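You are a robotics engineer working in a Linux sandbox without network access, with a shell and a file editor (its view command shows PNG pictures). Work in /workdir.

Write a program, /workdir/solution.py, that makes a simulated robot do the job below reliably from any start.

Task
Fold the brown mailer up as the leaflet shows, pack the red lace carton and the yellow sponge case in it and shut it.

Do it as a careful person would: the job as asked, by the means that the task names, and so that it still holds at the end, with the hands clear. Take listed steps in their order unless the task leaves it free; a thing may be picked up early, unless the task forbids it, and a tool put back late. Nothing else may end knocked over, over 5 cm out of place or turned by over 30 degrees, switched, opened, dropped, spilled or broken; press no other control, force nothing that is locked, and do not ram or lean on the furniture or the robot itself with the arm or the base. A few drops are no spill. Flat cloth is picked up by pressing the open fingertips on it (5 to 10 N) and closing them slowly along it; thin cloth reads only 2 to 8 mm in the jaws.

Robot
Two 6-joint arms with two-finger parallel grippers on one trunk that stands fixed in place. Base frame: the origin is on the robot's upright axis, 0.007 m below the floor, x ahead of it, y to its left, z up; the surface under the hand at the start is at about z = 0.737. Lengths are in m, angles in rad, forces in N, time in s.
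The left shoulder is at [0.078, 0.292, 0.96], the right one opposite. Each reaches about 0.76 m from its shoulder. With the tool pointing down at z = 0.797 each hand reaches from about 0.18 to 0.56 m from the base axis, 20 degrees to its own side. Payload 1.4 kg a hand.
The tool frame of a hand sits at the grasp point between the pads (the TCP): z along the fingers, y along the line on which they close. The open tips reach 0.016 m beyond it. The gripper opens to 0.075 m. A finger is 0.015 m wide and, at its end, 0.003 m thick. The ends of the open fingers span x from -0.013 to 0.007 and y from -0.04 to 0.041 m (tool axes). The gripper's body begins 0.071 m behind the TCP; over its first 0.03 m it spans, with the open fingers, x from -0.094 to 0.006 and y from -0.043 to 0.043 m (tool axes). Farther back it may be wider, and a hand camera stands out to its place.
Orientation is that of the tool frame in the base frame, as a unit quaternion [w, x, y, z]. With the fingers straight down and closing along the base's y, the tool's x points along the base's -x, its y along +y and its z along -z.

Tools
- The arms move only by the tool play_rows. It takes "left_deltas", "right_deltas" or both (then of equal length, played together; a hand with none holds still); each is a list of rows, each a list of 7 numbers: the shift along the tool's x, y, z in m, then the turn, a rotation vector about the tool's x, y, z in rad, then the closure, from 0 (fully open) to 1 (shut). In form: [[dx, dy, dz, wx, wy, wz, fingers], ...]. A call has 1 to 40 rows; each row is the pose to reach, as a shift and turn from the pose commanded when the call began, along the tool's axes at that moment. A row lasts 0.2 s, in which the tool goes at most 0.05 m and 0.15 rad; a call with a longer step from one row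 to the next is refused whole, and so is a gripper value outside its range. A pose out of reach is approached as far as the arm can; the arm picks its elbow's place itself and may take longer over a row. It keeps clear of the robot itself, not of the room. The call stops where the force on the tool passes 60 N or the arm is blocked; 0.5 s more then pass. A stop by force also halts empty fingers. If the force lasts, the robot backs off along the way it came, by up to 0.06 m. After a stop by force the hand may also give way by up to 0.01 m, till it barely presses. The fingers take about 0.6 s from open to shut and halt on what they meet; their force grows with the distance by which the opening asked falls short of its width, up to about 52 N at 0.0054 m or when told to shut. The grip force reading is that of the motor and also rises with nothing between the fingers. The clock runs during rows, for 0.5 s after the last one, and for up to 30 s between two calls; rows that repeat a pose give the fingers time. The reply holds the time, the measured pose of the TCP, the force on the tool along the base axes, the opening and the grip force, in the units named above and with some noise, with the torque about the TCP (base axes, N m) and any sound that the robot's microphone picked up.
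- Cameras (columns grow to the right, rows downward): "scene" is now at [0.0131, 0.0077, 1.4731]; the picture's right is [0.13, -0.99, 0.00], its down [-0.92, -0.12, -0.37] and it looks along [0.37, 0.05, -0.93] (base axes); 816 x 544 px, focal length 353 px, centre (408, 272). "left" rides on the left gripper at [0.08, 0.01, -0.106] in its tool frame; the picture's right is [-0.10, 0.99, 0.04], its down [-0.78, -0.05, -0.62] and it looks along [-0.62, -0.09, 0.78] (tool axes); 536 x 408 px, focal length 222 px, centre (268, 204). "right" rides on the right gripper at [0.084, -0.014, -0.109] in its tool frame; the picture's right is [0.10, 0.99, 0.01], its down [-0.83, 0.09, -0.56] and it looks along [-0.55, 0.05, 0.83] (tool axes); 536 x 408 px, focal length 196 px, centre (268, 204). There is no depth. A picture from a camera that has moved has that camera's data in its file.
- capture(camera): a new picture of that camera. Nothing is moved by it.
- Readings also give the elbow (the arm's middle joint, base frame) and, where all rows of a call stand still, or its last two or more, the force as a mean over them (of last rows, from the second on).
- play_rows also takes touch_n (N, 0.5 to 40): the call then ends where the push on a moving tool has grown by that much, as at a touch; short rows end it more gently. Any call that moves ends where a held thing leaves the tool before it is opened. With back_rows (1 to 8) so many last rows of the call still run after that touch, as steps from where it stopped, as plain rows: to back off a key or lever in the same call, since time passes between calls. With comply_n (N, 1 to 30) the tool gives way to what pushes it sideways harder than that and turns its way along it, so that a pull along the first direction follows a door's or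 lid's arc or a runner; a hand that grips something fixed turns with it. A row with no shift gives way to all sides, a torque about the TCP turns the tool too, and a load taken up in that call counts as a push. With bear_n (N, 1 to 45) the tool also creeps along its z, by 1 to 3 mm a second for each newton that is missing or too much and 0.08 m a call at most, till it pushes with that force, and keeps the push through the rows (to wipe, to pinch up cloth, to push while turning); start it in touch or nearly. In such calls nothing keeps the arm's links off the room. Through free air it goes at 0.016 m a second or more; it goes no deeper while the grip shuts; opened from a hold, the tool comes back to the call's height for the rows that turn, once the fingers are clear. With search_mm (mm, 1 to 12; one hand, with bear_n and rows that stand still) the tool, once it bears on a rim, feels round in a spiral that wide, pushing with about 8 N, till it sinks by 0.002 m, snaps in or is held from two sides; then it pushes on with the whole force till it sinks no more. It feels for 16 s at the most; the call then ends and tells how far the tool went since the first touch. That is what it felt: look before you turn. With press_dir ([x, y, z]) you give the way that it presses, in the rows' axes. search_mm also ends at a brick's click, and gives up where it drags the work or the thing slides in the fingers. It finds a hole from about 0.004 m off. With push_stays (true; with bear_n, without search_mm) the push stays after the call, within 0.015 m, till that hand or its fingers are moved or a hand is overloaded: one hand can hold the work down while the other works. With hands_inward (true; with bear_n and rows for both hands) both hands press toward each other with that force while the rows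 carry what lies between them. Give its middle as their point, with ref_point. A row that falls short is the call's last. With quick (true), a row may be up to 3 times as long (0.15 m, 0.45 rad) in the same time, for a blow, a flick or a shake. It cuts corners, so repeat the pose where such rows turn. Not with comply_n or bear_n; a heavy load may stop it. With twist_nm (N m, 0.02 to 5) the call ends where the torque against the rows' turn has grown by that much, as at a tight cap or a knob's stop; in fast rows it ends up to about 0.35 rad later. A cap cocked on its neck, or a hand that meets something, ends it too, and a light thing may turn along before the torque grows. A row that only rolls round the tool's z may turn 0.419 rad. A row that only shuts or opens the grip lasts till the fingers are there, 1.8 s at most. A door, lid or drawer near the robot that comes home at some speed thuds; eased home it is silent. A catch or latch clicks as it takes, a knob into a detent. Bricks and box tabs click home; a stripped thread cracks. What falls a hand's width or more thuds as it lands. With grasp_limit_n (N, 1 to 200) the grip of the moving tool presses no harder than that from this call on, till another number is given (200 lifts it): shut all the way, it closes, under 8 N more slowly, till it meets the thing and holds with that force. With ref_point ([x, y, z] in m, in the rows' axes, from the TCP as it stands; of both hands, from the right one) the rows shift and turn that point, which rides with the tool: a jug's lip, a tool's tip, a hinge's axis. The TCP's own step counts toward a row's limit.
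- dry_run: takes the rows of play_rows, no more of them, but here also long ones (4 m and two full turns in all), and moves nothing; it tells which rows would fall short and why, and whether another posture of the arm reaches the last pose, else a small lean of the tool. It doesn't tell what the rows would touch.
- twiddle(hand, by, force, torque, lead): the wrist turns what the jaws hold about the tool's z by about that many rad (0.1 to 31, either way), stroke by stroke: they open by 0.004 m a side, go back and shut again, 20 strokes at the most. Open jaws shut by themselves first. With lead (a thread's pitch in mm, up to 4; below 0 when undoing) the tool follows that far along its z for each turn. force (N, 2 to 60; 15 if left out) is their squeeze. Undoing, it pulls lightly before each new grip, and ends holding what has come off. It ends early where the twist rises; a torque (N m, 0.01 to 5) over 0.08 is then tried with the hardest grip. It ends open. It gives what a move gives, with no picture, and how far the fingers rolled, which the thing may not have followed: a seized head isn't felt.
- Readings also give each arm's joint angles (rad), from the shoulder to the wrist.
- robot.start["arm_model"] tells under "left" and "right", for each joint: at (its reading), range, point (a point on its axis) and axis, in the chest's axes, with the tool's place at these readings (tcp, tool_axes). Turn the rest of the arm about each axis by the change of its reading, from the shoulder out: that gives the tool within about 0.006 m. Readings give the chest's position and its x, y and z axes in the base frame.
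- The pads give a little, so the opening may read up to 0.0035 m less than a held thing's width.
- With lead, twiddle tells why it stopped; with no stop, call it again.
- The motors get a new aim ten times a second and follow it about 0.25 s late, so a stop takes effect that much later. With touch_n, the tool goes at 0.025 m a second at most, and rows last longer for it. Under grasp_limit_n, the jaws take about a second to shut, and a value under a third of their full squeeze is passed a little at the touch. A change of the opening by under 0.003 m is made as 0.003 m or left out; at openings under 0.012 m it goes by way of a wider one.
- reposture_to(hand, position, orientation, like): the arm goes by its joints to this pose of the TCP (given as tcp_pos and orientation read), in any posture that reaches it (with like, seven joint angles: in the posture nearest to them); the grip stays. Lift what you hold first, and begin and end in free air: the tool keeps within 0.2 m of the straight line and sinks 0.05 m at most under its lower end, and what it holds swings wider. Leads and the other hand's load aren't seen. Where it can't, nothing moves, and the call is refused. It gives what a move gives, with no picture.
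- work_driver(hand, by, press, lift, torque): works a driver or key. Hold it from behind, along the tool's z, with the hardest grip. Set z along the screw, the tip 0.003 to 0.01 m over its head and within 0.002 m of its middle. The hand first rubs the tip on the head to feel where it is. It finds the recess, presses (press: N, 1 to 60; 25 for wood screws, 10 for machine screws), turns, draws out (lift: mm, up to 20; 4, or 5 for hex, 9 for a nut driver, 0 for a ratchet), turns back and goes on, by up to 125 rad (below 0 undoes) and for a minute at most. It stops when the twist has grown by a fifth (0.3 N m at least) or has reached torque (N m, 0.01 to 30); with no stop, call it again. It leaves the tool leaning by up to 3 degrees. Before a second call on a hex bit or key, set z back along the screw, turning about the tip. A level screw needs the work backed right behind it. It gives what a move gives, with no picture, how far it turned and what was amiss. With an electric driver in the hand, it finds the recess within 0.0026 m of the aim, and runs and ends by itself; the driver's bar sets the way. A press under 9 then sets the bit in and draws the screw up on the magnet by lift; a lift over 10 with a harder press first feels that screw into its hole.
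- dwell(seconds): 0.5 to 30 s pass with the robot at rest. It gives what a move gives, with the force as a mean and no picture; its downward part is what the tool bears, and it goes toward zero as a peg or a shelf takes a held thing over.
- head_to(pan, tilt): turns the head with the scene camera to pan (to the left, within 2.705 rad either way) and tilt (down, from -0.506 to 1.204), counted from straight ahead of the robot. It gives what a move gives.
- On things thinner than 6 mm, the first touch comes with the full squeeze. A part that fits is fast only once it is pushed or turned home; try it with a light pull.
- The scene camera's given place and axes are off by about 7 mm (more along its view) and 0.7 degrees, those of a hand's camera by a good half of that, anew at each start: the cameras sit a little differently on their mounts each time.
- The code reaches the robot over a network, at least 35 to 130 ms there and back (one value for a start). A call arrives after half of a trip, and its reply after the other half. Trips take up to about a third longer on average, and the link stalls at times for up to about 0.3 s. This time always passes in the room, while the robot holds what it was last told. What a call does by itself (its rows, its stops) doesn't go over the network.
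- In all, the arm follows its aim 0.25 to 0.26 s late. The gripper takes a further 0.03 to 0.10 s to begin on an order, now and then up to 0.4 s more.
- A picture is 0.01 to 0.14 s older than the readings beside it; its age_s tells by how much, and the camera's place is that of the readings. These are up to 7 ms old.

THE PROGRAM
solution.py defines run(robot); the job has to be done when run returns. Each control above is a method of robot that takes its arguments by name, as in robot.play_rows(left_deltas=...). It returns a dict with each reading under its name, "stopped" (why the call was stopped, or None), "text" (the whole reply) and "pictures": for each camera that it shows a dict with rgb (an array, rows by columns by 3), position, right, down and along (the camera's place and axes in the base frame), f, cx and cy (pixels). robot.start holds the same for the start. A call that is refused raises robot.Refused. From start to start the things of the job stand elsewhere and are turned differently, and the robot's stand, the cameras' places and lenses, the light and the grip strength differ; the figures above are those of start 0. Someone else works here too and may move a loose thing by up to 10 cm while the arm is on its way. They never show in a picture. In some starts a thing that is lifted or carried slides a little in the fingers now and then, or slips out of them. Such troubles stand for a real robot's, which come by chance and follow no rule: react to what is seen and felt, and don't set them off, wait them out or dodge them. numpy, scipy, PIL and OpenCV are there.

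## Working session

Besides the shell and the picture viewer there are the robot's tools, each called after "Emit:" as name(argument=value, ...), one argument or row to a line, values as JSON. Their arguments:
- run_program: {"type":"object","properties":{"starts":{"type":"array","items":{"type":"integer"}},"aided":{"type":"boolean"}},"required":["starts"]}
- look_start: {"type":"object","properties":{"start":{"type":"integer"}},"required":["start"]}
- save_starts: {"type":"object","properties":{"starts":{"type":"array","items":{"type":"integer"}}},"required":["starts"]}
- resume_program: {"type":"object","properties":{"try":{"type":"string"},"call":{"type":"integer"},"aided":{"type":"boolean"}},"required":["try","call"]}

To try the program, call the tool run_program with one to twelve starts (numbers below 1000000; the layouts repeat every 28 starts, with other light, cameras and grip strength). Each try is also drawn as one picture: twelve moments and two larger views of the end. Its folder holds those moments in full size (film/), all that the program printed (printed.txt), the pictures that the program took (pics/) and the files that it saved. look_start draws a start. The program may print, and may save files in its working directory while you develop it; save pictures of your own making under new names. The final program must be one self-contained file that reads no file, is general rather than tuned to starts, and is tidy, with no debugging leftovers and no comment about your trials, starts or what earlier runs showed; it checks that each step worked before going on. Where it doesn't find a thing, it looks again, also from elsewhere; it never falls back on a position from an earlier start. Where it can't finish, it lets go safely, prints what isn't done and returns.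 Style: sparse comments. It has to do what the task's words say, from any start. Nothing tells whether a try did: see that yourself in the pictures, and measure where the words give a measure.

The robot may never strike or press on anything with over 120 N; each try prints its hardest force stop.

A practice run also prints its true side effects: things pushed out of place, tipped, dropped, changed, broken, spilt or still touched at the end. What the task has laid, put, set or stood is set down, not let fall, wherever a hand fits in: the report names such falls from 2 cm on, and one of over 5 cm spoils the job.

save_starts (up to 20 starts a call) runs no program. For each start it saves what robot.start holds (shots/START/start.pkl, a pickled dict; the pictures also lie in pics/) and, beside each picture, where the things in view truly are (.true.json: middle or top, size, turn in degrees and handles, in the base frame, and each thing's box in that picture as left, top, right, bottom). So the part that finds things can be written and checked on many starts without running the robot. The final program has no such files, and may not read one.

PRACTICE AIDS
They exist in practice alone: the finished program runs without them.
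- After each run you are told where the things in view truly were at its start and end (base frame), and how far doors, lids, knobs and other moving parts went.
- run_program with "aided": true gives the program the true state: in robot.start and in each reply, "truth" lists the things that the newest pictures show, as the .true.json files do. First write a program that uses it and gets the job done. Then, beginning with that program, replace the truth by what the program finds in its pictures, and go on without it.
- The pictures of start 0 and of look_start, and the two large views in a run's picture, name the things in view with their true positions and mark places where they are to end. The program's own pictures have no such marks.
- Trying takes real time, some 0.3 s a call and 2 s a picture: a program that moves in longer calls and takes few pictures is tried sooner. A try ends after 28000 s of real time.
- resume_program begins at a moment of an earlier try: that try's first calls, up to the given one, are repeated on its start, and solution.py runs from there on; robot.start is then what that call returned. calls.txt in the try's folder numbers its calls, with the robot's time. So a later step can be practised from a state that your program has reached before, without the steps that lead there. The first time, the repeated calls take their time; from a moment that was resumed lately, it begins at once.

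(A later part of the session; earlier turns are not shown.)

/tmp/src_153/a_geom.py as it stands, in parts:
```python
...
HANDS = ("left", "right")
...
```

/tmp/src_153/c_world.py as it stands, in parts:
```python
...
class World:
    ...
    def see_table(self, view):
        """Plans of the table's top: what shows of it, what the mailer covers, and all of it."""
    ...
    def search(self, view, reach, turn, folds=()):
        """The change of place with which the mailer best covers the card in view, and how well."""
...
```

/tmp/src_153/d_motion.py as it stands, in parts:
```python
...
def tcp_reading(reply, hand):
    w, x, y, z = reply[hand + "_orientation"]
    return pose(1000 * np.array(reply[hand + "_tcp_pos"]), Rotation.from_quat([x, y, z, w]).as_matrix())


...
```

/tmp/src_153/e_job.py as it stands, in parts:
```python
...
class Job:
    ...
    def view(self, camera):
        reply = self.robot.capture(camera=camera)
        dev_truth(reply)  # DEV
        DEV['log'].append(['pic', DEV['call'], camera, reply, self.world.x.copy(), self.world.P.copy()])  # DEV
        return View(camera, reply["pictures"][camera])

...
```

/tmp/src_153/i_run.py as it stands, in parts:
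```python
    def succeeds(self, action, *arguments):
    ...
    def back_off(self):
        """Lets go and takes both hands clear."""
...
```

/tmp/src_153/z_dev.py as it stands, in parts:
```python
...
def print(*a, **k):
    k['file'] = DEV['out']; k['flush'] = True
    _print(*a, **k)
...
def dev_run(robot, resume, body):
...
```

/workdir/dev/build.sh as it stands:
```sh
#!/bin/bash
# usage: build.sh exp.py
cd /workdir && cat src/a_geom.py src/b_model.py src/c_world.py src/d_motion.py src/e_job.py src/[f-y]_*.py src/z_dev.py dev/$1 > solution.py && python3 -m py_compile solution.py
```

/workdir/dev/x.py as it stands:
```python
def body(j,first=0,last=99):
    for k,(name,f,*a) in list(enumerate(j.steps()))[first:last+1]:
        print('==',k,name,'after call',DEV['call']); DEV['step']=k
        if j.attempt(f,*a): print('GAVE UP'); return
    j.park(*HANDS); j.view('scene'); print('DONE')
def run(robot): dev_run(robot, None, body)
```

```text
truly, parts that move: brown mailer right lid wing turns from 90 (shut) to 0 (open) degrees: 0 at the start, 0 to 151.5 on the way, 89.1 at the end; brown mailer left front ear turns from 90 (shut) to 0 (open) degrees: -0 at the start, -27.9 to 150.1 on the way, 89.6 at the end; brown mailer front wall turns from 90 (shut) to 0 (open) degrees: 0 at the start, 0 to 146.8 on the way, 89.2 at the end; brown mailer lid turns from 90 (shut) to 0 (open) degrees: 0 at the start, -16.2 to 90.9 on the way, 90.9 at the end; brown mailer right back ear turns from 90 (shut) to 0 (open) degrees: 0 at the start, 0 to 152.8 on the way, 89.6 at the end; brown mailer back wall turns from 90 (shut) to 0 (open) degrees: -0 at the start, -0 to 91.2 on the way, 91.1 at the end; brown mailer tuck flap turns from 90 (shut) to 0 (open) degrees: -0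 at the start, -0.5 to 124.7 on the way, 88.7 at the end; brown mailer left outer wall turns from 90 (shut) to 0 (open) degrees: 0 at the start, -0.1 to 90.4 on the way, 89.6 at the end

start 342: the program ran to its end; ended at 789 s after 340 calls; force stops 0; side effects: none; picture: runs/154_start342/film.png
truly, at the start (base frame, m): brown mailer middle [0.342, 0.086, 0.727], turned -87.0 degrees; red lace carton middle [0.283, 0.425, 0.735], turned -29.0 degrees; brown mailer inside top [0.346, 0.087, 0.729], turned -87.0 degrees; yellow sponge case middle [0.356, -0.25, 0.735], turned -2.0 degrees; brown mailer right front ear middle [0.253, -0.054, 0.727], turned to -0.0 degrees (shut 90.0, open 0.0); brown mailer right outer wall middle [0.35, -0.053, 0.727], turned to 0.0 degrees (shut 90.0, open 0.0); brown mailer front wall middle [0.244, 0.08, 0.727], turned to 0.0 degrees (shut 90.0, open 0.0); brown mailer right wall top middle [0.352, -0.088, 0.727], turned to 0.0 degrees (shut 90.0, open 0.0); brown mailer left wall top middle [0.331, 0.261, 0.727], turned to 0.0 degrees (shut 90.0, open 0.0); brown mailer left inner wall middle [0.329, 0.295, 0.727], turned to 0.0 degrees (shut 90.0, open 0.0); brown mailer left outer wall middle [0.334, 0.226, 0.727], turned to 0.0 degrees (shut 90.0, open 0.0); brown mailer right inner wall middle [0.354, -0.122, 0.727], turned to 0.0 degrees (shut 90.0, open 0.0); brown mailer left back ear middle [0.43, 0.227, 0.727], turned to 0.0 degrees (shut 90.0, open 0.0); brown mailer left front ear middle [0.237, 0.215, 0.727], turned to -0.0 degrees (shut 90.0, open 0.0); brown mailer right back ear middle [0.447, -0.042, 0.727], turned to 0.0 degrees (shut 90.0, open 0.0); brown mailer back wall middle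 [0.44, 0.092, 0.727], turned to -0.0 degrees (shut 90.0, open 0.0)
truly, at the end (base frame, m): brown mailer middle [0.445, 0.052, 0.727], turned -93.0 degrees; red lace carton middle [0.453, 0.092, 0.738], turned -3.0 degrees; brown mailer inside top [0.449, 0.051, 0.729], turned -93.0 degrees; yellow sponge case middle [0.456, 0.012, 0.738], turned -4.0 degrees; brown mailer left wall top middle [0.451, 0.157, 0.79], turned to 90.6 degrees (shut 90.0, open 0.0); brown mailer left lid wing middle [0.496, 0.147, 0.857], turned to 86.4 degrees (shut 90.0, open 0.0); brown mailer left inner wall middle [0.451, 0.153, 0.759], turned to 88.7 degrees (shut 90.0, open 0.0); lace holder middle [0.626, 0.486, 0.733], turned -86.0 degrees; brown mailer front wall middle [0.379, 0.055, 0.758], turned to 90.2 degrees (shut 90.0, open 0.0); brown mailer tuck flap middle [0.497, 0.049, 0.941], turned to 43.9 degrees (shut 90.0, open 0.0); brown mailer right wall top middle [0.439, -0.053, 0.79], turned to 89.4 degrees (shut 90.0, open 0.0); brown mailer right lid wing middle [0.485, -0.049, 0.857], turned to 87.0 degrees (shut 90.0, open 0.0); brown mailer right outer wall middle [0.439, -0.057, 0.759], turned to 89.6 degrees (shut 90.0, open 0.0); brown mailer lid middle [0.514, 0.048, 0.855], turned to -1.1 degrees (shut 90.0, open 0.0); brown mailer right inner wall middle [0.439, -0.05, 0.759], turned to 89.9 degrees (shut 90.0, open 0.0); brown mailer back wall middle [0.512, 0.048, 0.759], turned to 89.3 degrees (shut 90.0, open 0.0)
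truly, parts that move: brown mailer right front ear turns from 90 (shut) to 0 (open) degrees: -0 at the start, -35.1 to 148.3 on the way, 89.6 at the end; brown mailer right outer wall turns from 90 (shut) to 0 (open) degrees: 0 at the start, -0.2 to 90.4 on the way, 89.6 at the end; brown mailer front wall turns from 90 (shut) to 0 (open) degrees: 0 at the start, 0 to 148.6 on the way, 90.2 at the end; brown mailer right wall top turns from 90 (shut) to 0 (open) degrees: 0 at the start, 0 to 96.3 on the way, 89.4 at the end; brown mailer left wall top turns from 90 (shut) to 0 (open) degrees: 0 at the start, 0 to 99.2 on the way, 90.6 at the end; brown mailer left inner wall turns from 90 (shut) to 0 (open) degrees: 0 at the start, 0 to 111.2 on the way, 88.7 at the end; brown mailer left outer wall turns from 90 (shut) to 0 (open) degrees: 0 at the start, 0 to 90.4 on the way, 89.6 at the end; brown mailer right inner wall turns from 90 (shut) to 0 (open) degrees: 0 at the start, 0 to 111.5 on the way, 89.9 at the end
Could not shut the lid: the finger slid off the tuck.
Not done: shut the lid
```

```bash
cd /workdir; dev/build.sh x.py
```

```text
(no output)
```

Emit:
run_program(
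  starts=[331,342],
  aided=true,
)

```text
start 331: the program ran to its end; ended at 707 s after 318 calls; force stops 0; side effects: none; picture: runs/155_start331/film.png
truly, at the start (base frame, m): brown mailer middle [0.442, -0.106, 0.741], turned -64.0 degrees; red lace carton middle [0.484, 0.329, 0.748], turned 135.0 degrees; brown mailer inside top [0.445, -0.104, 0.742], turned -64.0 degrees; yellow sponge case middle [0.439, -0.432, 0.748], turned -118.0 degrees; brown mailer left inner wall middle [0.35, 0.082, 0.741], turned to 0.0 degrees (shut 90.0, open 0.0); brown mailer front wall middle [0.354, -0.149, 0.741], turned to 0.0 degrees (shut 90.0, open 0.0); brown mailer left wall top middle [0.365, 0.051, 0.741], turned to 0.0 degrees (shut 90.0, open 0.0); brown mailer left outer wall middle [0.381, 0.02, 0.741], turned to 0.0 degrees (shut 90.0, open 0.0); brown mailer right front ear middle [0.414, -0.27, 0.741], turned to -0.0 degrees (shut 90.0, open 0.0); brown mailer left front ear middle [0.296, -0.027, 0.741], turned to -0.0 degrees (shut 90.0, open 0.0); brown mailer left back ear middle [0.47, 0.057, 0.741], turned to 0.0 degrees (shut 90.0, open 0.0); brown mailer right outer wall middle [0.503, -0.232, 0.741], turned to 0.0 degrees (shut 90.0, open 0.0); brown mailer right wall top middle [0.518, -0.263, 0.741], turned to 0.0 degrees (shut 90.0, open 0.0); brown mailer right inner wall middle [0.533, -0.294, 0.741], turned to 0.0 degrees (shut 90.0, open 0.0); brown mailer back wall middle [0.53, -0.063, 0.741], turned to -0.0 degrees (shut 90.0, open 0.0); brown mailer right back ear middle [0.588, -0.185, 0.741], turned to 0.0 degrees (shut 90.0, open 0.0)
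truly, at the end (base frame, m): red lace carton middle [0.435, 0.027, 0.751], turned 179.0 degrees; yellow sponge case middle [0.441, -0.055, 0.751], turned 179.0 degrees; brown mailer right wall top middle [0.423, -0.117, 0.804], turned to 90.6 degrees (shut 90.0, open 0.0); brown mailer right front ear middle [0.386, -0.117, 0.771], turned to 89.6 degrees (shut 90.0, open 0.0); brown mailer right outer wall middle [0.423, -0.121, 0.772], turned to 89.6 degrees (shut 90.0, open 0.0); brown mailer right inner wall middle [0.423, -0.113, 0.773], turned to 88.8 degrees (shut 90.0, open 0.0); brown mailer right lid wing middle [0.423, -0.109, 0.778], turned to 89.1 degrees (shut 90.0, open 0.0); brown mailer left wall top middle [0.426, 0.093, 0.803], turned to 93.9 degrees (shut 90.0, open 0.0); brown mailer left outer wall middle [0.426, 0.096, 0.772], turned to 89.6 degrees (shut 90.0, open 0.0); brown mailer left inner wall middle [0.426, 0.089, 0.772], turned to 85.5 degrees (shut 90.0, open 0.0); brown mailer front wall middle [0.358, -0.011, 0.772], turned to 89.2 degrees (shut 90.0, open 0.0); brown mailer tuck flap middle [0.361, -0.011, 0.771], turned to 88.7 degrees (shut 90.0, open 0.0); brown mailer lid middle [0.425, -0.012, 0.801], turned to 90.9 degrees (shut 90.0, open 0.0)
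truly, parts that move: brown mailer left inner wall turns from 90 (shut) to 0 (open) degrees: 0 at the start, 0 to 110.7 on the way, 85.5 at the end; brown mailer front wall turns from 90 (shut) to 0 (open) degrees: 0 at the start, -0.1 to 149.1 on the way, 89.2 at the end; brown mailer left wall top turns from 90 (shut) to 0 (open) degrees: 0 at the start, 0 to 99.2 on the way, 93.9 at the end; brown mailer left outer wall turns from 90 (shut) to 0 (open) degrees: 0 at the start, 0 to 90.4 on the way, 89.6 at the end; brown mailer right front ear turns from 90 (shut) to 0 (open) degrees: -0 at the start, -37.5 to 148.4 on the way, 89.6 at the end; brown mailer left front ear turns from 90 (shut) to 0 (open) degrees: -0 at the start, -37.5 to 147.9 on the way, 89.6 at the end; brown mailer left back ear turns from 90 (shut) to 0 (open) degrees: 0 at the start, 0 to 151.2 on the way, 89.6 at the end; brown mailer right outer wall turns from 90 (shut) to 0 (open) degrees: 0 at the start, -0.2 to 90.4 on the way, 89.6 at the end

start 342: the program ran to its end; ended at 766 s after 335 calls; force stops 0; side effects: none; picture: runs/155_start342/film.png
truly, at the start (base frame, m): brown mailer middle [0.342, 0.086, 0.727], turned -87.0 degrees; red lace carton middle [0.283, 0.425, 0.735], turned -29.0 degrees; brown mailer inside top [0.346, 0.087, 0.729], turned -87.0 degrees; yellow sponge case middle [0.356, -0.25, 0.735], turned -2.0 degrees; brown mailer right front ear middle [0.253, -0.054, 0.727], turned to -0.0 degrees (shut 90.0, open 0.0); brown mailer right outer wall middle [0.35, -0.053, 0.727], turned to 0.0 degrees (shut 90.0, open 0.0); brown mailer front wall middle [0.244, 0.08, 0.727], turned to 0.0 degrees (shut 90.0, open 0.0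); brown mailer right wall top middle [0.352, -0.088, 0.727], turned to 0.0 degrees (shut 90.0, open 0.0); brown mailer left wall top middle [0.331, 0.261, 0.727], turned to 0.0 degrees (shut 90.0, open 0.0); brown mailer left inner wall middle [0.329, 0.295, 0.727], turned to 0.0 degrees (shut 90.0, open 0.0); brown mailer left outer wall middle [0.334, 0.226, 0.727], turned to 0.0 degrees (shut 90.0, open 0.0); brown mailer right inner wall middle [0.354, -0.122, 0.727], turned to 0.0 degrees (shut 90.0, open 0.0); brown mailer left back ear middle [0.43, 0.227, 0.727], turned to 0.0 degrees (shut 90.0, open 0.0); brown mailer left front ear middle [0.237, 0.215, 0.727], turned to -0.0 degrees (shut 90.0, open 0.0); brown mailer right back ear middle [0.447, -0.042, 0.727], turned to 0.0 degrees (shut 90.0, open 0.0); brown mailer back wall middle [0.44, 0.092, 0.727], turned to -0.0 degrees (shut 90.0, open 0.0)
truly, at the end (base frame, m): brown mailer middle [0.448, 0.048, 0.727], turned -94.0 degrees; red lace carton middle [0.457, 0.089, 0.738], turned -4.0 degrees; brown mailer inside top [0.452, 0.048, 0.729], turned -94.0 degrees; yellow sponge case middle [0.459, 0.008, 0.738], turned -5.0 degrees; brown mailer left wall top middle [0.455, 0.153, 0.79], turned to 90.1 degrees (shut 90.0, open 0.0); brown mailer right wall top middle [0.441, -0.057, 0.79], turned to 90.2 degrees (shut 90.0, open 0.0); brown mailer right lid wing middle [0.49, -0.053, 0.859], turned to 88.2 degrees (shut 90.0, open 0.0); brown mailer left lid wing middle [0.504, 0.143, 0.859], turned to 85.8 degrees (shut 90.0, open 0.0); brown mailer left outer wall middle [0.456, 0.156, 0.759], turned to 89.6 degrees (shut 90.0, open 0.0); brown mailer right outer wall middle [0.44, -0.06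, 0.759], turned to 89.6 degrees (shut 90.0, open 0.0); brown mailer left inner wall middle [0.455, 0.149, 0.759], turned to 89.3 degrees (shut 90.0, open 0.0); brown mailer right inner wall middle [0.441, -0.053, 0.759], turned to 89.2 degrees (shut 90.0, open 0.0); brown mailer right back ear middle [0.477, -0.059, 0.757], turned to 89.6 degrees (shut 90.0, open 0.0); brown mailer lid middle [0.52, 0.043, 0.855], turned to -7.3 degrees (shut 90.0, open 0.0); brown mailer front wall middle [0.382, 0.053, 0.758], turned to 90.0 degrees (shut 90.0, open 0.0); brown mailer tuck flap middle [0.504, 0.044, 0.935], turned to 60.9 degrees (shut 90.0, open 0.0)
truly, parts that move: brown mailer right front ear turns from 90 (shut) to 0 (open) degrees: -0 at the start, -34.4 to 148.8 on the way, 89.6 at the end; brown mailer right outer wall turns from 90 (shut) to 0 (open) degrees: 0 at the start, -0.2 to 90.4 on the way, 89.6 at the end; brown mailer front wall turns from 90 (shut) to 0 (open) degrees: 0 at the start, 0 to 148.4 on the way, 90 at the end; brown mailer right wall top turns from 90 (shut) to 0 (open) degrees: 0 at the start, 0 to 97.4 on the way, 90.2 at the end; brown mailer left wall top turns from 90 (shut) to 0 (open) degrees: 0 at the start, 0 to 99.1 on the way, 90.1 at the end; brown mailer left inner wall turns from 90 (shut) to 0 (open) degrees: 0 at the start, 0 to 111.4 on the way, 89.3 at the end; brown mailer left outer wall turns from 90 (shut) to 0 (open) degrees: 0 at the start, 0 to 90.4 on the way, 89.6 at the end; brown mailer right inner wall turns from 90 (shut) to 0 (open) degrees: 0 at the start, 0 to 111.5 on the way, 89.2 at the end
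```

```bash
cd /workdir; cat dev/l2; grep "==\|RETRY\|GAVE\|DONE" runs/155_start331/log.txt runs/155_start342/log.txt -h | cut -c1-100
```

```text
#!/bin/bash
/workdir/dev/lg $1 "$2" $3 | grep -v '^  TRUE\|LEAN' | sed -E 's/ BOX\[([0-9.-]+),([0-9.-]+),[0-9.]+\]/ B\1,\2/; s/ t[0-9]+ \|//; s/ e\[-?[0-3],-?[0-3],-?[0-3]\]//g; s/ F\[-?[0-5],-?[0-5],-?[0-5]\]//g' | cut -c1-${4:-170}
== 0 find the mailer after call 0
== 1 calibrate the hands after call 2
== 2 fold one back ear after call 18
== 3 square the blank up after call 35
== 4 fold the other back ear after call 57
== 5 raise the back wall after call 74
== 6 raise the front wall after call 107
== 7 turn the front ears in after call 129
== 8 lock one side wall after call 144
== 9 lock the other side wall after call 182
== 10 pack the carton after call 211
== 11 pack the case after call 235
== 12 fold the left wing after call 259
== 13 fold the right wing after call 270
== 14 bend the tuck after call 281
== 15 shut the lid after call 293
DONE
== 0 find the mailer after call 0
== 1 calibrate the hands after call 2
== 2 fold one back ear after call 18
== 3 square the blank up after call 35
== 4 fold the other back ear after call 45
== 5 raise the back wall after call 62
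== 6 raise the front wall after call 90
== 7 turn the front ears in after call 112
== 8 lock one side wall after call 127
== 9 lock the other side wall after call 155
== 10 pack the carton after call 179
== 11 pack the case after call 221
== 12 fold the left wing after call 245
== 13 fold the right wing after call 256
== 14 bend the tuck after call 267
RETRY bend_tuck the tuck took no set
RETRY bend_tuck the tuck took no set
RETRY bend_tuck the tuck took no set
RETRY bend_tuck the tuck took no set
GAVE UP
```

```bash
cd /workdir; sed -n '/== 3 /,/== 4 /p' runs/155_start331/log.txt | sed -E 's/ t[0-9]+ \|//' | cut -c1-150; echo; sed -n '/== 14 /,$p' runs/155_start342/log.txt | sed -E 's/ t[0-9]+ \|//; s/ (L|R)(fe|be|outer|top|inner)=[0-9]+//g' | cut -c1-160 | head -36; grep goal runs/155_start342/log.txt
```

```text
== 3 square the blank up after call 35
#36 L [-526,92,189] e[-1,1,-4] F[0,1,0] w0 | R [193,-257,193] e[-2,0,0] F[2,2,-2] w0 
  TRUE [0.441, -0.107, 0.741] -64.0 tilt 0 
  seen 15 scene 283 of 345 [ 446.5 -112.2  736.9  -64.2] Lbe=87 Lwing=1
  TRUE [0.441, -0.107, 0.741] -64.0 tilt 0 
goal [417.    0.  736.9 -90. ]
#39 L [-198,85,110] e[0,0,0] F[-2,-1,0] w0 | R [189,-103,112] e[0,0,2] F[0,-1,1] w0 
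#40 L [-106,104,41] e[-1,2,4] F[0,0,1] w40 
#41 L [-106,104,40] e[-1,2,3] F[0,0,1] w2 BOX[0.442,-0.108,0.741] -64.0 0 Lbe=90
  LEAN left [0.7 1.4 0.2 1.5 2.  1.4] 3.0
  LEAN left [0.7 1.4 0.2 1.5 2.  1.4] 5.0
  LEAN left [0.8 1.4 0.2 1.5 2.  1.5] 8.0
  LEAN left [0.8 1.4 0.2 1.5 2.  1.6] 10.0
  LEAN left [0.8 1.4 0.2 1.5 2.  1.6] 10.0
  LEAN left [0.8 1.4 0.2 1.5 2.  1.6] 10.0
#42 L [-30,67,42] e[-4,-1,3] F[6,2,3] w2 BOX[0.503,-0.202,0.741] -41.0 0 Lbe=82
#43 L [-104,78,87] e[1,0,1] F[1,5,0] w40 BOX[0.42,-0.02,0.741] -87.0 0 Lbe=76
#44 L [-215,-10,109] e[0,0,-1] F[-1,2,0] w0 
  TRUE [0.42, -0.02, 0.741] -87.0 tilt 0 Lbe=76
  MOVED? [  8 -24   0   3]
  seen 16 scene 257 of 336 [425.7 -25.  736.7 -86.8] Lbe=76
  seen 17 scene 258 of 336 [425.6 -24.7 736.8 -86.8] Lbe=76
#46 L [-105,101,37] e[0,0,1] F[-4,-7,2] w40 
#47 L [-104,102,37] e[1,1,1] F[0,-1,1] w2 BOX[0.42,-0.023,0.741] -87.0 0 Lbe=90
#48 L [-87,88,38] e[-2,-1,0] F[-2,-2,0] w2 BOX[0.414,-0.044,0.741] -83.0 0 
#49 L [-104,78,85] e[1,1,0] F[3,7,-2] w40 BOX[0.412,-0.015,0.741] -88.0 0 Lbe=80
#50 L [-214,-9,110] e[1,1,0] F[-1,-1,0] w0 
  TRUE [0.412, -0.015, 0.741] -88.0 tilt 0 Lbe=80
  MOVED? [  0 -24   0   3]
  seen 18 scene 256 of 336 [418.2 -20.5 736.7 -88. ] Lbe=77
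  seen 19 scene 256 of 336 [418.3 -20.4 736.7 -88.1] Lbe=77
#52 L [-105,103,38] e[0,1,2] F[-3,-6,2] w40 
#53 L [-104,104,38] e[1,3,2] F[-1,-1,1] w2 BOX[0.413,-0.019,0.741] -88.0 0 Lbe=90
#54 L [-91,98,38] e[-3,1,0] F[-2,-1,2] w2 BOX[0.412,-0.032,0.741] -86.0 0 Lbe=91
#55 L [-105,78,85] e[0,0,-1] F[2,4,-1] w40 BOX[0.41,-0.02,0.741] -89.0 0 Lbe=72
#56 L [-213,-9,108] e[2,1,-2] F[-1,-1,0] w0 
  TRUE [0.41, -0.02, 0.741] -89.0 tilt 0 Lbe=72
  MOVED? [  0 -24   0   0]
  seen 20 scene 256 of 336 [416.3 -24.6 736.7 -88.6] Lbe=75
  seen 21 scene 256 of 337 [416.4 -24.4 736.7 -88.7] Lbe=75 Louter=-1
== 4 fold the other back ear after call 57

== 14 bend the tuck after call 267
  TRUE [0.433, 0.042, 0.727] -92.0 tilt 0 front=89 Lwing=86 Rwing=88
  seen 43 scene 295 of 393 [432.5  44.1 730.9 -91.6] front=86 back=91 lid=-1 Lwing=88 Rwing=84
#269 R [128,52,228] e[-2,2,-2] F[1,-9,-2] w36 
#270 L [-68,-67,51] e[0,0,2] F[-1,0,2] w36 
#271 L [-68,-68,50] e[0,-1,1] F[-1,-1,1] w3 BOX[0.434,0.042,0.727] -92.0 0 
#272 R [60,66,223] e[0,1,0] F[2,-2,0] w36 
#273 R [61,66,222] e[1,1,-1] F[1,-6,0] w2 lid=-1
#274 l [-68,-65,50] e[0,2,1] F[-1,-1,1] w3 | R [57,98,188] e[-3,-1,2] F[2,-3,2] w2 BOX[0.44,0.044,0.727] -91.0 0 back=85 lid=-17 tuck=99
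#275 l [-67,-67,50] e[1,0,1] F[0,-1,4] w3 | R [61,14,203] e[1,0,0] F[-3,4,0] w2 BOX[0.435,0.041,0.728] -92.0 1 front=91 back=91 lid=7 tuck=57
#276 R [95,-21,218] e[1,-1,0] F[-3,2,-2] w36 BOX[0.435,0.041,0.727] -92.0 0 lid=2 tuck=52
#277 L [-135,-68,108] e[-1,0,-2] F[2,-1,-2] w37 
#278 L [-172,-80,179] e[-2,0,-1] F[0,1,-1] w75 | R [172,-81,180] e[2,-1,0] F[-2,5,0] w75 
  TRUE [0.435, 0.041, 0.727] -92.0 tilt 0 front=90 lid=2 tuck=52 Lwing=86 Rwing=88
  seen 44 scene 326 of 385 [432.8  43.1 730.9 -91.5] front=86 back=91 lid=9 tuck=18 Lwing=88 Rwing=85
RETRY bend_tuck the tuck took no set
#280 L [-174,-80,178] e[-1,0,-1] F[0,1,2] w75 | R [172,-82,180] e[1,0,0] F[-1,1,0] w75 
#281 L [-195,-82,199] e[-2,-2,-1] F[0,1,-2] w75 
#282 R [193,-82,200] e[2,0,-3] F[-1,0,-2] w75 
#283 L [-216,-17,110] e[-1,-1,0] F[0,0,0] w0 
#284 R [217,-5,109] e[2,0,-1] F[0,-2,-1] w0 
  TRUE [0.435, 0.041, 0.727] -92.0 tilt 0 front=90 lid=2 tuck=52 Lwing=86 Rwing=88
  MOVED? [-20   0   0  -3]
  seen 45 scene 349 of 388 [435.   42.8 730.9 -92.3] front=86 back=91 lid=13 tuck=10 Lwing=89 Rwing=85
  seen 46 scene 347 of 388 [435.1  42.9 730.9 -92.3] front=86 back=91 lid=13 tuck=10 Lwing=89 Rwing=85
#286 R [130,50,227] e[0,0,-3] F[2,-8,-2] w37 
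#287 L [-69,-67,47] e[-1,0,-2] F[1,-4,3] w36 
#288 L [-69,-68,47] e[-1,-1,-2] F[0,2,2] w3 BOX[0.437,0.041,0.727] -93.0 0 
#289 R [59,23,215] e[-1,0,-2] F[2,-5,-1] w37 
#290 R [57,37,228] e[-3,14,11] F[4,-1,6] w2 lid=0 tuck=28
#291 l [-69,-65,48] e[-1,2,-1] F[-1,2,-1] w3 | R [56,96,186] e[-4,-3,1] F[1,-2,2] w2 BOX[0.443,0.043,0.727] -92.0 0 back=85 lid=-22 tuck=104
#292 l [-69,-67,47] e[-1,0,-2] F[0,1,0] w3 | R [57,17,208] e[-3,2,5] F[-1,4,-4] w2 BOX[0.439,0.042,0.727] -93.0 0 back=91 lid=2 tuck=64
#293 R [89,-17,221] e[-2,1,-2] F[-3,3,-2] w36 BOX[0.438,0.042,0.727] -93.0 0 lid=-4 tuck=57
#294 L [-137,-69,105] e[-1,-2,-2] F[1,0,-2] w36 BOX[0.438,0.043,0.727] -93.0 0 
#295 L [-171,-81,180] e[-1,-1,0] F[2,-1,-1] w75 | R [172,-80,180] e[2,0,0] F[0,5,0] w75 
  TRUE [0.438, 0.043, 0.727] -93.0 tilt 0 front=90 lid=-4 tuck=57 Lwing=86 Rwing=88
goal [353.   45.  730.5 -90. ]
goal [385.   45.  730.5 -90. ]
```

```bash
cd /workdir; python3 - <<'E'
import cv2,numpy as np
ims=[cv2.imread('runs/155_start342/seen_%d.jpg'%k)[130:400,230:560] for k in (43,44)]
cv2.imwrite('/tmp/t.png',cv2.resize(np.hstack(ims),None,fx=2,fy=2,interpolation=cv2.INTER_CUBIC))
E
grep "==\|TRUE\|goal" runs/155_start342/log.txt | cut -c1-40 | uniq | awk '/==/{printf "\n%s: ",substr($0,1,22);next}{printf "%s%s%s ",$2,$3,$5}' | cut -c1-200
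```

```text
== 0 find the mailer a: [0.342,0.086,-87.0 
== 1 calibrate the han: [0.342,0.086,-87.0 
== 2 fold one back ear: [0.342,0.086,-87.0 
== 3 square the blank : [0.342,0.086,-87.0 [353.45.-90. [0.359,0.051,-90.0 
== 4 fold the other ba: [0.359,0.051,-90.0 
== 5 raise the back wa: [0.359,0.051,-90.0 [0.357,0.048,-90.0 [0.358,0.048,-90.0 [0.359,0.048,-91.0 [0.361,0.048,-92.0 
== 6 raise the front w: [0.361,0.048,-92.0 [385.45.-90. [0.389,0.049,-92.0 [0.388,0.05,-92.0 
== 7 turn the front ea: [0.392,0.048,-92.0 
== 8 lock one side wal: [0.392,0.048,-92.0 [0.396,0.048,-93.0 
== 9 lock the other si: [0.409,0.047,-92.0 
== 10 pack the carton : [0.411,0.044,-92.0 [0.415,0.044,-93.0 
== 11 pack the case af: [0.415,0.044,-93.0 [0.418,0.043,-92.0 
== 12 fold the left wi: [0.418,0.043,-92.0 [0.428,0.04,-92.0 
== 13 fold the right w: [0.428,0.04,-92.0 [0.433,0.042,-92.0 
== 14 bend the tuck af: [0.433,0.042,-92.0 [0.435,0.041,-92.0 [0.438,0.043,-93.0 [0.442,0.045,-94.0 [0.448,0.048,-94.0 
```

View /tmp/t.png

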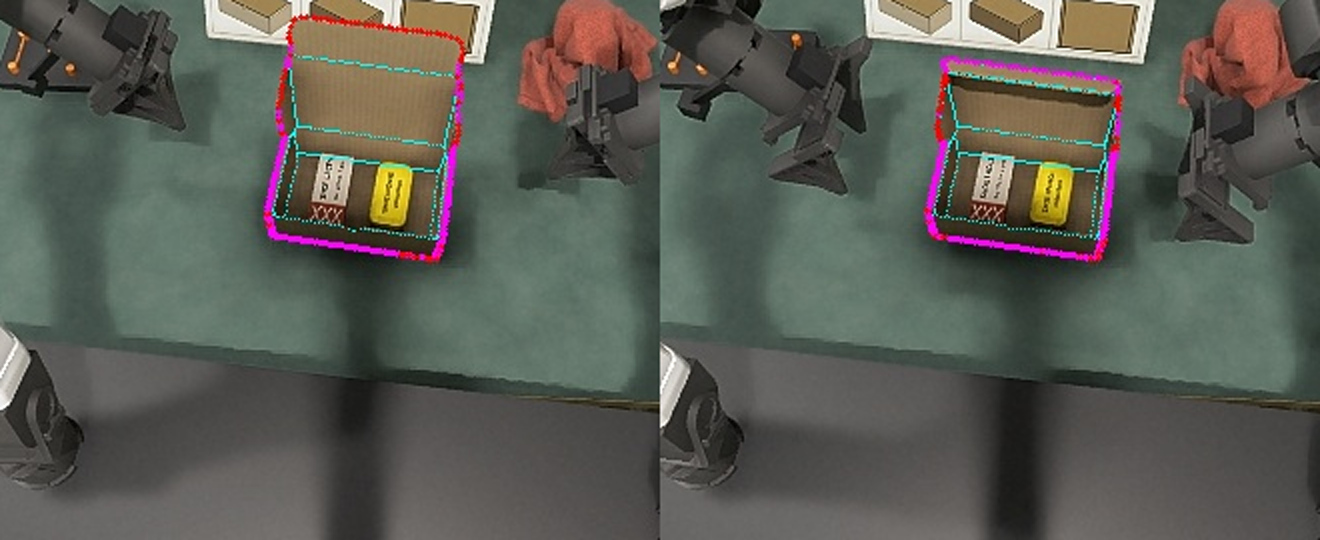

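```bash
cd /workdir; ls runs/154_start342/pics | grep png | awk -F_ '$1>=235' | tr '\n' ' '; python3 - <<'E'
import cv2,numpy as np,glob
fs=[f for f in sorted(glob.glob('runs/154_start342/pics/*.png'))][-12:]
t=[]
for f in fs:
    im=cv2.imread(f); im=im[120:330,260:540] if 'scene' in f else im
    im=cv2.resize(im,(320,240)); cv2.putText(im,f[-13:-4],(3,16),0,.6,(255,255,255),2); t.append(im)
cv2.imwrite('/tmp/t.png',np.vstack([np.hstack(t[i:i+4]) for i in (0,4,8)]))
E
```

```text
235_left.png 253_scene.png 254_scene.png 256_scene.png 257_scene.png 260_right.png 278_scene.png 279_scene.png 280_scene.png 291_scene.png 292_scene.png 302_scene.png 303_scene.png 314_scene.png 320_scene.png 322_scene.png 326_left.png 337_scene.png 341_left.png 352_scene.png 356_left.png 367_scene.png 371_left.png 
```

View /tmp/t.png

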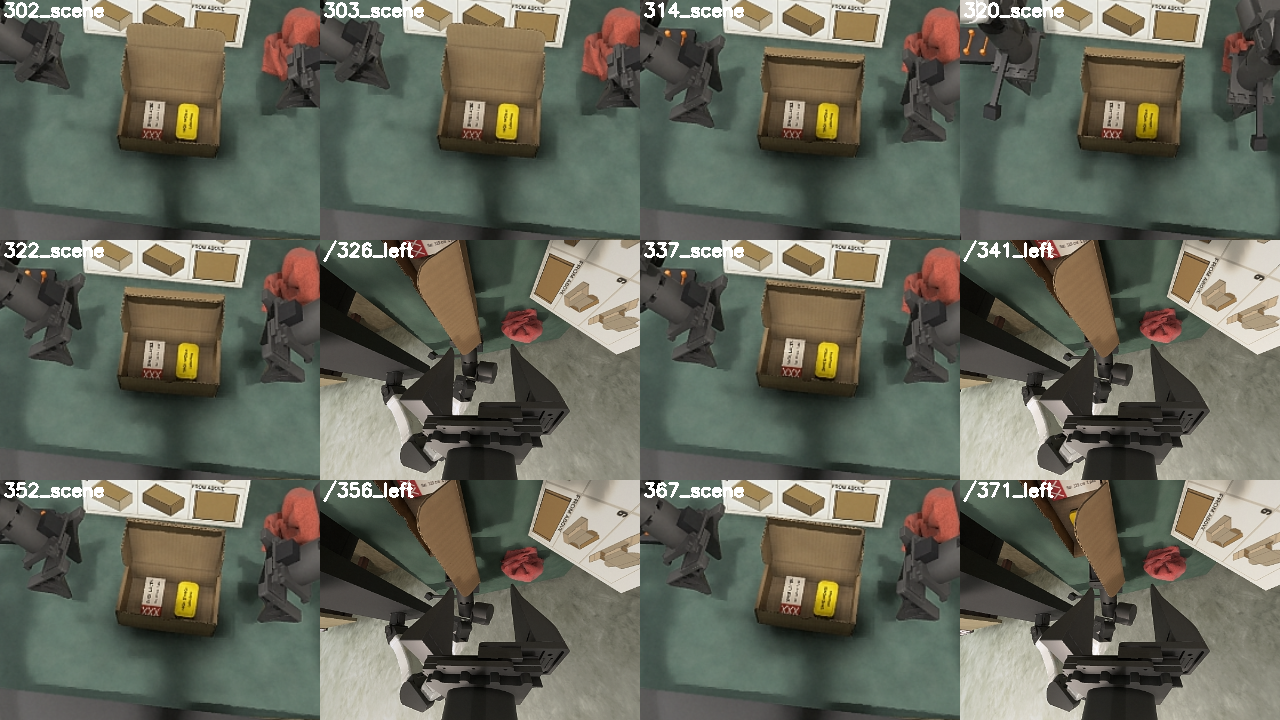

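```bash
cd /workdir; grep capture runs/154_start342/calls.txt | tail -11 | tr '\n' ';'
cat > dev/x_up.py <<'E'
def run(robot):
    now=robot.start
    def b(j):
        j.arms.reply=now; j.arms.command={h:tcp_reading(now,h) for h in HANDS}; j.arms.opening={h:min(1000*now[h+'_width'],75) for h in HANDS}
        j.world.see_table(j.view('scene'))
        for j.failures in range(2):
            if j.succeeds(j.shut_lid): break
            j.back_off()
    dev_run(robot,('155_start342',279),b)
E
dev/build.sh x_up.py
```

```text
266 585.1 s capture;277 610.9 s capture;283 626.6 s capture;285 630.8 s capture;289 640.4 s capture;299 671.0 s capture;303 680.5 s capture;313 711.1 s capture;317 720.8 s capture;327 751.0 s capture;331 760.1 s capture;
```

Emit:
resume_program(
  try="154_start342",
  call=283,
  aided=true,
)

```text
start 342: the program ran to its end; ended at 705 s after 29 calls; force stops 0; side effects: none; picture: runs/156_start342/film.png
truly, at the start (base frame, m): brown mailer middle [0.342, 0.086, 0.727], turned -87.0 degrees; red lace carton middle [0.283, 0.425, 0.735], turned -29.0 degrees; brown mailer inside top [0.346, 0.087, 0.729], turned -87.0 degrees; yellow sponge case middle [0.356, -0.25, 0.735], turned -2.0 degrees; brown mailer right front ear middle [0.253, -0.054, 0.727], turned to -0.0 degrees (shut 90.0, open 0.0); brown mailer right outer wall middle [0.35, -0.053, 0.727], turned to 0.0 degrees (shut 90.0, open 0.0); brown mailer front wall middle [0.244, 0.08, 0.727], turned to 0.0 degrees (shut 90.0, open 0.0); brown mailer right wall top middle [0.352, -0.088, 0.727], turned to 0.0 degrees (shut 90.0, open 0.0); brown mailer left wall top middle [0.331, 0.261, 0.727], turned to 0.0 degrees (shut 90.0, open 0.0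); brown mailer left inner wall middle [0.329, 0.295, 0.727], turned to 0.0 degrees (shut 90.0, open 0.0); brown mailer left outer wall middle [0.334, 0.226, 0.727], turned to 0.0 degrees (shut 90.0, open 0.0); brown mailer right inner wall middle [0.354, -0.122, 0.727], turned to 0.0 degrees (shut 90.0, open 0.0); brown mailer left back ear middle [0.43, 0.227, 0.727], turned to 0.0 degrees (shut 90.0, open 0.0); brown mailer left front ear middle [0.237, 0.215, 0.727], turned to -0.0 degrees (shut 90.0, open 0.0); brown mailer right back ear middle [0.447, -0.042, 0.727], turned to 0.0 degrees (shut 90.0, open 0.0); brown mailer back wall middle [0.44, 0.092, 0.727], turned to -0.0 degrees (shut 90.0, open 0.0)
truly, at the end (base frame, m): brown mailer middle [0.44, 0.049, 0.727], turned -91.0 degrees; red lace carton middle [0.446, 0.089, 0.738], turned 0.0 degrees; brown mailer inside top [0.444, 0.049, 0.729], turned -91.0 degrees; yellow sponge case middle [0.452, 0.01, 0.738], turned -2.0 degrees; brown mailer left wall top middle [0.441, 0.154, 0.79], turned to 90.7 degrees (shut 90.0, open 0.0); brown mailer right wall top middle [0.438, -0.057, 0.79], turned to 89.5 degrees (shut 90.0, open 0.0); brown mailer left lid wing middle [0.487, 0.146, 0.857], turned to 86.5 degrees (shut 90.0, open 0.0); brown mailer right lid wing middle [0.484, -0.05, 0.857], turned to 87.1 degrees (shut 90.0, open 0.0); brown mailer right outer wall middle [0.438, -0.06, 0.759], turned to 89.6 degrees (shut 90.0, open 0.0); brown mailer right inner wall middle [0.438, -0.053, 0.759], turned to 89.8 degrees (shut 90.0, open 0.0); brown mailer left inner wall middle [0.441, 0.15, 0.759], turned to 88.7 degrees (shut 90.0, open 0.0); brown mailer left back ear middle [0.478, 0.153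, 0.758], turned to 89.6 degrees (shut 90.0, open 0.0); brown mailer lid middle [0.509, 0.048, 0.855], turned to -1.3 degrees (shut 90.0, open 0.0); brown mailer tuck flap middle [0.492, 0.048, 0.94], turned to 45.7 degrees (shut 90.0, open 0.0); brown mailer front wall middle [0.373, 0.05, 0.758], turned to 90.2 degrees (shut 90.0, open 0.0); brown mailer back wall middle [0.507, 0.048, 0.759], turned to 89.3 degrees (shut 90.0, open 0.0)
truly, parts that move: brown mailer right front ear turns from 90 (shut) to 0 (open) degrees: -0 at the start, -35.1 to 148.3 on the way, 89.6 at the end; brown mailer right outer wall turns from 90 (shut) to 0 (open) degrees: 0 at the start, -0.2 to 90.4 on the way, 89.6 at the end; brown mailer front wall turns from 90 (shut) to 0 (open) degrees: 0 at the start, 0 to 148.6 on the way, 90.2 at the end; brown mailer right wall top turns from 90 (shut) to 0 (open) degrees: 0 at the start, 0 to 96.3 on the way, 89.5 at the end; brown mailer left wall top turns from 90 (shut) to 0 (open) degrees: 0 at the start, 0 to 99.2 on the way, 90.7 at the end; brown mailer left inner wall turns from 90 (shut) to 0 (open) degrees: 0 at the start, 0 to 111.2 on the way, 88.7 at the end; brown mailer left outer wall turns from 90 (shut) to 0 (open) degrees: 0 at the start, 0 to 90.4 on the way, 89.6 at the end; brown mailer right inner wall turns from 90 (shut) to 0 (open) degrees: 0 at the start, 0 to 111.5 on the way, 89.8 at the end
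```

```bash
cd /workdir; cat runs/156_start342/log.txt | sed -E 's/ t[0-9]+ \|//; s/ (L|R)(fe|be|outer|top|inner)=[0-9]+//g' | grep -v LEAN | cut -c1-150 | head -42; grep LEAN runs/156_start342/log.txt | awk 'NR%12==1' | head -8
```

```text
  TRUE [0.435, 0.046, 0.727] -88.0 tilt 0 Lwing=86 Rwing=87
#281 L [-169,-80,179] e[1,0,-1] F[-1,1,0] w75 | R [169,-81,180] e[-1,-1,0] F[0,-2,-2] w75 BOX[0.435,0.046,0.727] -88.0 0 
  TRUE [0.435, 0.046, 0.727] -88.0 tilt 0 tuck=51 Lwing=86 Rwing=87
  MOVED? [20  8  0  3]
  seen 1 scene 353 of 437 [432.6  48.3 730.9 -87.6] front=86 back=91 lid=2 tuck=51 Lwing=88 Rwing=85
  seen 2 scene 352 of 436 [432.3  48.3 730.9 -87.7] front=86 back=91 lid=2 tuck=51 Lwing=88 Rwing=84
#283 R [104,-16,85] e[-1,-1,0] F[0,-1,1] w0 
#284 R [104,-16,63] e[-18,3,21] F[2,1,16] w0 
#285 L [-17,63,270] e[2,1,-1] F[-5,-8,-4] w75 
  TRUE [0.435, 0.046, 0.727] -88.0 tilt 0 front=90 back=91 lid=2 tuck=51 Lwing=86 Rwing=87
  seen 3 left 184 of 243 [432.9  43.9 731.  -87.7] front=91 back=91 lid=1 tuck=52 Lwing=88 Rwing=84
#287 L [71,51,227] e[0,-1,-2] F[-5,-8,-4] w49 
#288 L [76,11,192] e[4,13,12] F[-3,3,15] w58 BOX[0.435,0.046,0.727] -89.0 0 lid=8
#289 L [77,65,189] e[7,31,20] F[-7,-2,14] w39 BOX[0.436,0.046,0.727] -89.0 0 back=90 lid=-9
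RETRY shut_lid the finger slid off the tuck
#290 L [76,69,193] e[-1,4,4] F[1,1,1] w38 | R [96,-15,67] e[-4,1,4] F[1,-6,3] w0 BOX[0.437,0.047,0.727] -89.0 0 lid=-4 tuck=47
#291 L [-3,46,317] e[0,1,-2] F[4,8,5] w75 lid=-1
#292 R [119,-21,90] e[0,-1,-2] F[0,5,-2] w0 
#293 L [-217,-4,109] e[-2,-2,-1] F[0,3,0] w0 
#294 R [215,-18,109] e[0,1,-1] F[0,0,2] w0 
#295 L [-170,-82,179] e[0,-2,-1] F[1,-3,-1] w75 | R [171,-80,180] e[1,0,0] F[-1,0,-2] w75 
  TRUE [0.437, 0.047, 0.727] -89.0 tilt 0 Lwing=86 Rwing=87
  seen 4 scene 262 of 416 [433.6  49.8 731.1 -88. ] front=91 back=91 lid=3 tuck=62 Lwing=88 Rwing=84
#297 R [106,-16,86] e[1,-1,1] F[1,-2,1] w0 
#298 R [106,-17,63] e[-17,2,21] F[1,0,16] w0 
#299 L [-17,56,266] e[2,0,2] F[-4,-9,-5] w75 
  TRUE [0.437, 0.047, 0.727] -89.0 tilt 0 front=90 back=89 lid=-1 tuck=47 Lwing=86 Rwing=87
  seen 5 left 150 of 221 [442.3  50.3 731.2 -88.3] front=83 back=84 lid=11 tuck=62 Lwing=88 Rwing=84
#301 L [71,26,214] e[0,0,0] F[5,7,1] w54 tuck=49
#302 L [75,19,192] e[3,20,14] F[-4,1,16] w57 back=90 lid=2 tuck=51
#303 L [75,63,186] e[6,31,19] F[-5,-2,14] w39 back=89 lid=-12
RETRY shut_lid the finger slid off the tuck
#304 L [74,64,187] e[-1,1,1] F[-3,-6,-3] w38 | R [103,-25,67] e[-3,0,4] F[1,-1,1] w0 BOX[0.44,0.049,0.727] -91.0 0 lid=-4 tuck=46
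#305 L [-3,42,314] e[0,0,-1] F[-1,-1,-2] w75 lid=-1
#306 R [124,-30,88] e[1,0,-1] F[-1,5,-3] w0 
#307 L [-216,-5,112] e[-1,-2,2] F[1,0,-1] w0 
#308 R [215,-16,109] e[0,0,-1] F[0,0,1] w0 
  LEAN left [ 0.6  1.   0.2  1.5  1.1 -0.9] 4.0
```

```bash
cd /workdir; cat > dev/fw.py <<'E'
import glob,re,sys
for f in sorted(glob.glob('/workdir/runs/%s*/log.txt'%sys.argv[1])):
    L=open(f).read()
    if '== 15' not in L and len(sys.argv)<3: continue
    ls=[l for l in L[max(L.find('== 15'),0):].split('\n') if 'LEAN' not in l]
    ks=[i for i,l in enumerate(ls) if re.match(r'  seen \d+ (left|right)',l)]
    if not ks: continue
    k=ks[0]; tr=ls[k-1]; se=ls[k]
    g=lambda l,n:(re.findall(r' %s=(-?\d+)'%n,l) or ['.'])[0]
    t=[1000*float(x) for x in re.search(r'\[(.*?)\]',tr)[1].split(',')] if '[' in tr else [0,0,0]; e=[float(x) for x in re.search(r'\[(.*?)\]',se)[1].split()]
    out='%s x%.0f dx%.0f dz%.0f lid%s/%s tuck%s'%(f.split('/')[-2].replace('start',''),t[0],e[0]-t[0],e[2]-t[2],g(tr,'lid'),g(se,'lid'),g(tr,'tuck'))
    for l in ls[k+1:k+4]:
        m=re.search(r'[LR] \S+ (e\S+) F\[.*?,.*?,(.*?)\]',l)
        if m: out+=' | %s %s %s,%s'%(m[1],m[2],g(l,'lid'),g(l,'tuck'))
    print(out,'RETRY' if any('RETRY' in l for l in ls) else '')
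E
python3 dev/fw.py '1[2-5]' | tail -32
```

```text
126_285 x402 dx12 dz-2 lid2/1 tuck51 | e[1,0,-1] -3 .,. | e[0,2,0] 3 25,71 | e[0,-10,2] 6 14,114 
136_292 x434 dx-5 dz-4 lid2/-1 tuck51 | e[2,-1,-1] 2 .,. | e[-2,3,2] 4 25,72 | e[-1,-9,3] 5 15,114 
136_298 x409 dx5 dz-3 lid1/-1 tuck50 | e[1,0,-1] 0 .,. | e[-2,4,3] 4 24,72 | e[-1,-8,4] 5 14,110 
141_293 x388 dx1 dz0 lid2/. tuck52 | e[0,-1,2] 2 .,. | e[-4,2,2] 2 22,76 | e[-3,-5,6] 4 10,113 
141_298 x401 dx-1 dz-3 lid2/3 tuck50 | e[0,-1,0] 3 .,. | e[-2,1,-1] 4 26,68 | e[-1,-9,6] 8 16,100 
142_292 x439 dx-4 dz-4 lid2/. tuck51 | e[1,1,1] -2 .,. | e[-2,3,2] 4 25,73 | e[-1,-9,3] 5 15,117 
142_295 x414 dx-5 dz-2 lid2/2 tuck51 | e[-1,-1,1] 2 .,. | e[-2,4,3] 4 20,79 | e[-2,-4,5] 6 10,115 RETRY
142_298 x408 dx5 dz-3 lid2/. tuck50 | e[0,0,1] 2 .,. | e[-2,3,1] 3 25,72 | e[-1,-9,1] 5 16,115 
155_331 x427 dx7 dz-5 lid2/. tuck53 | e[1,0,2] 2 .,. | e[-3,3,3] 3 24,75 | e[-2,-8,4] 5 14,115 
```

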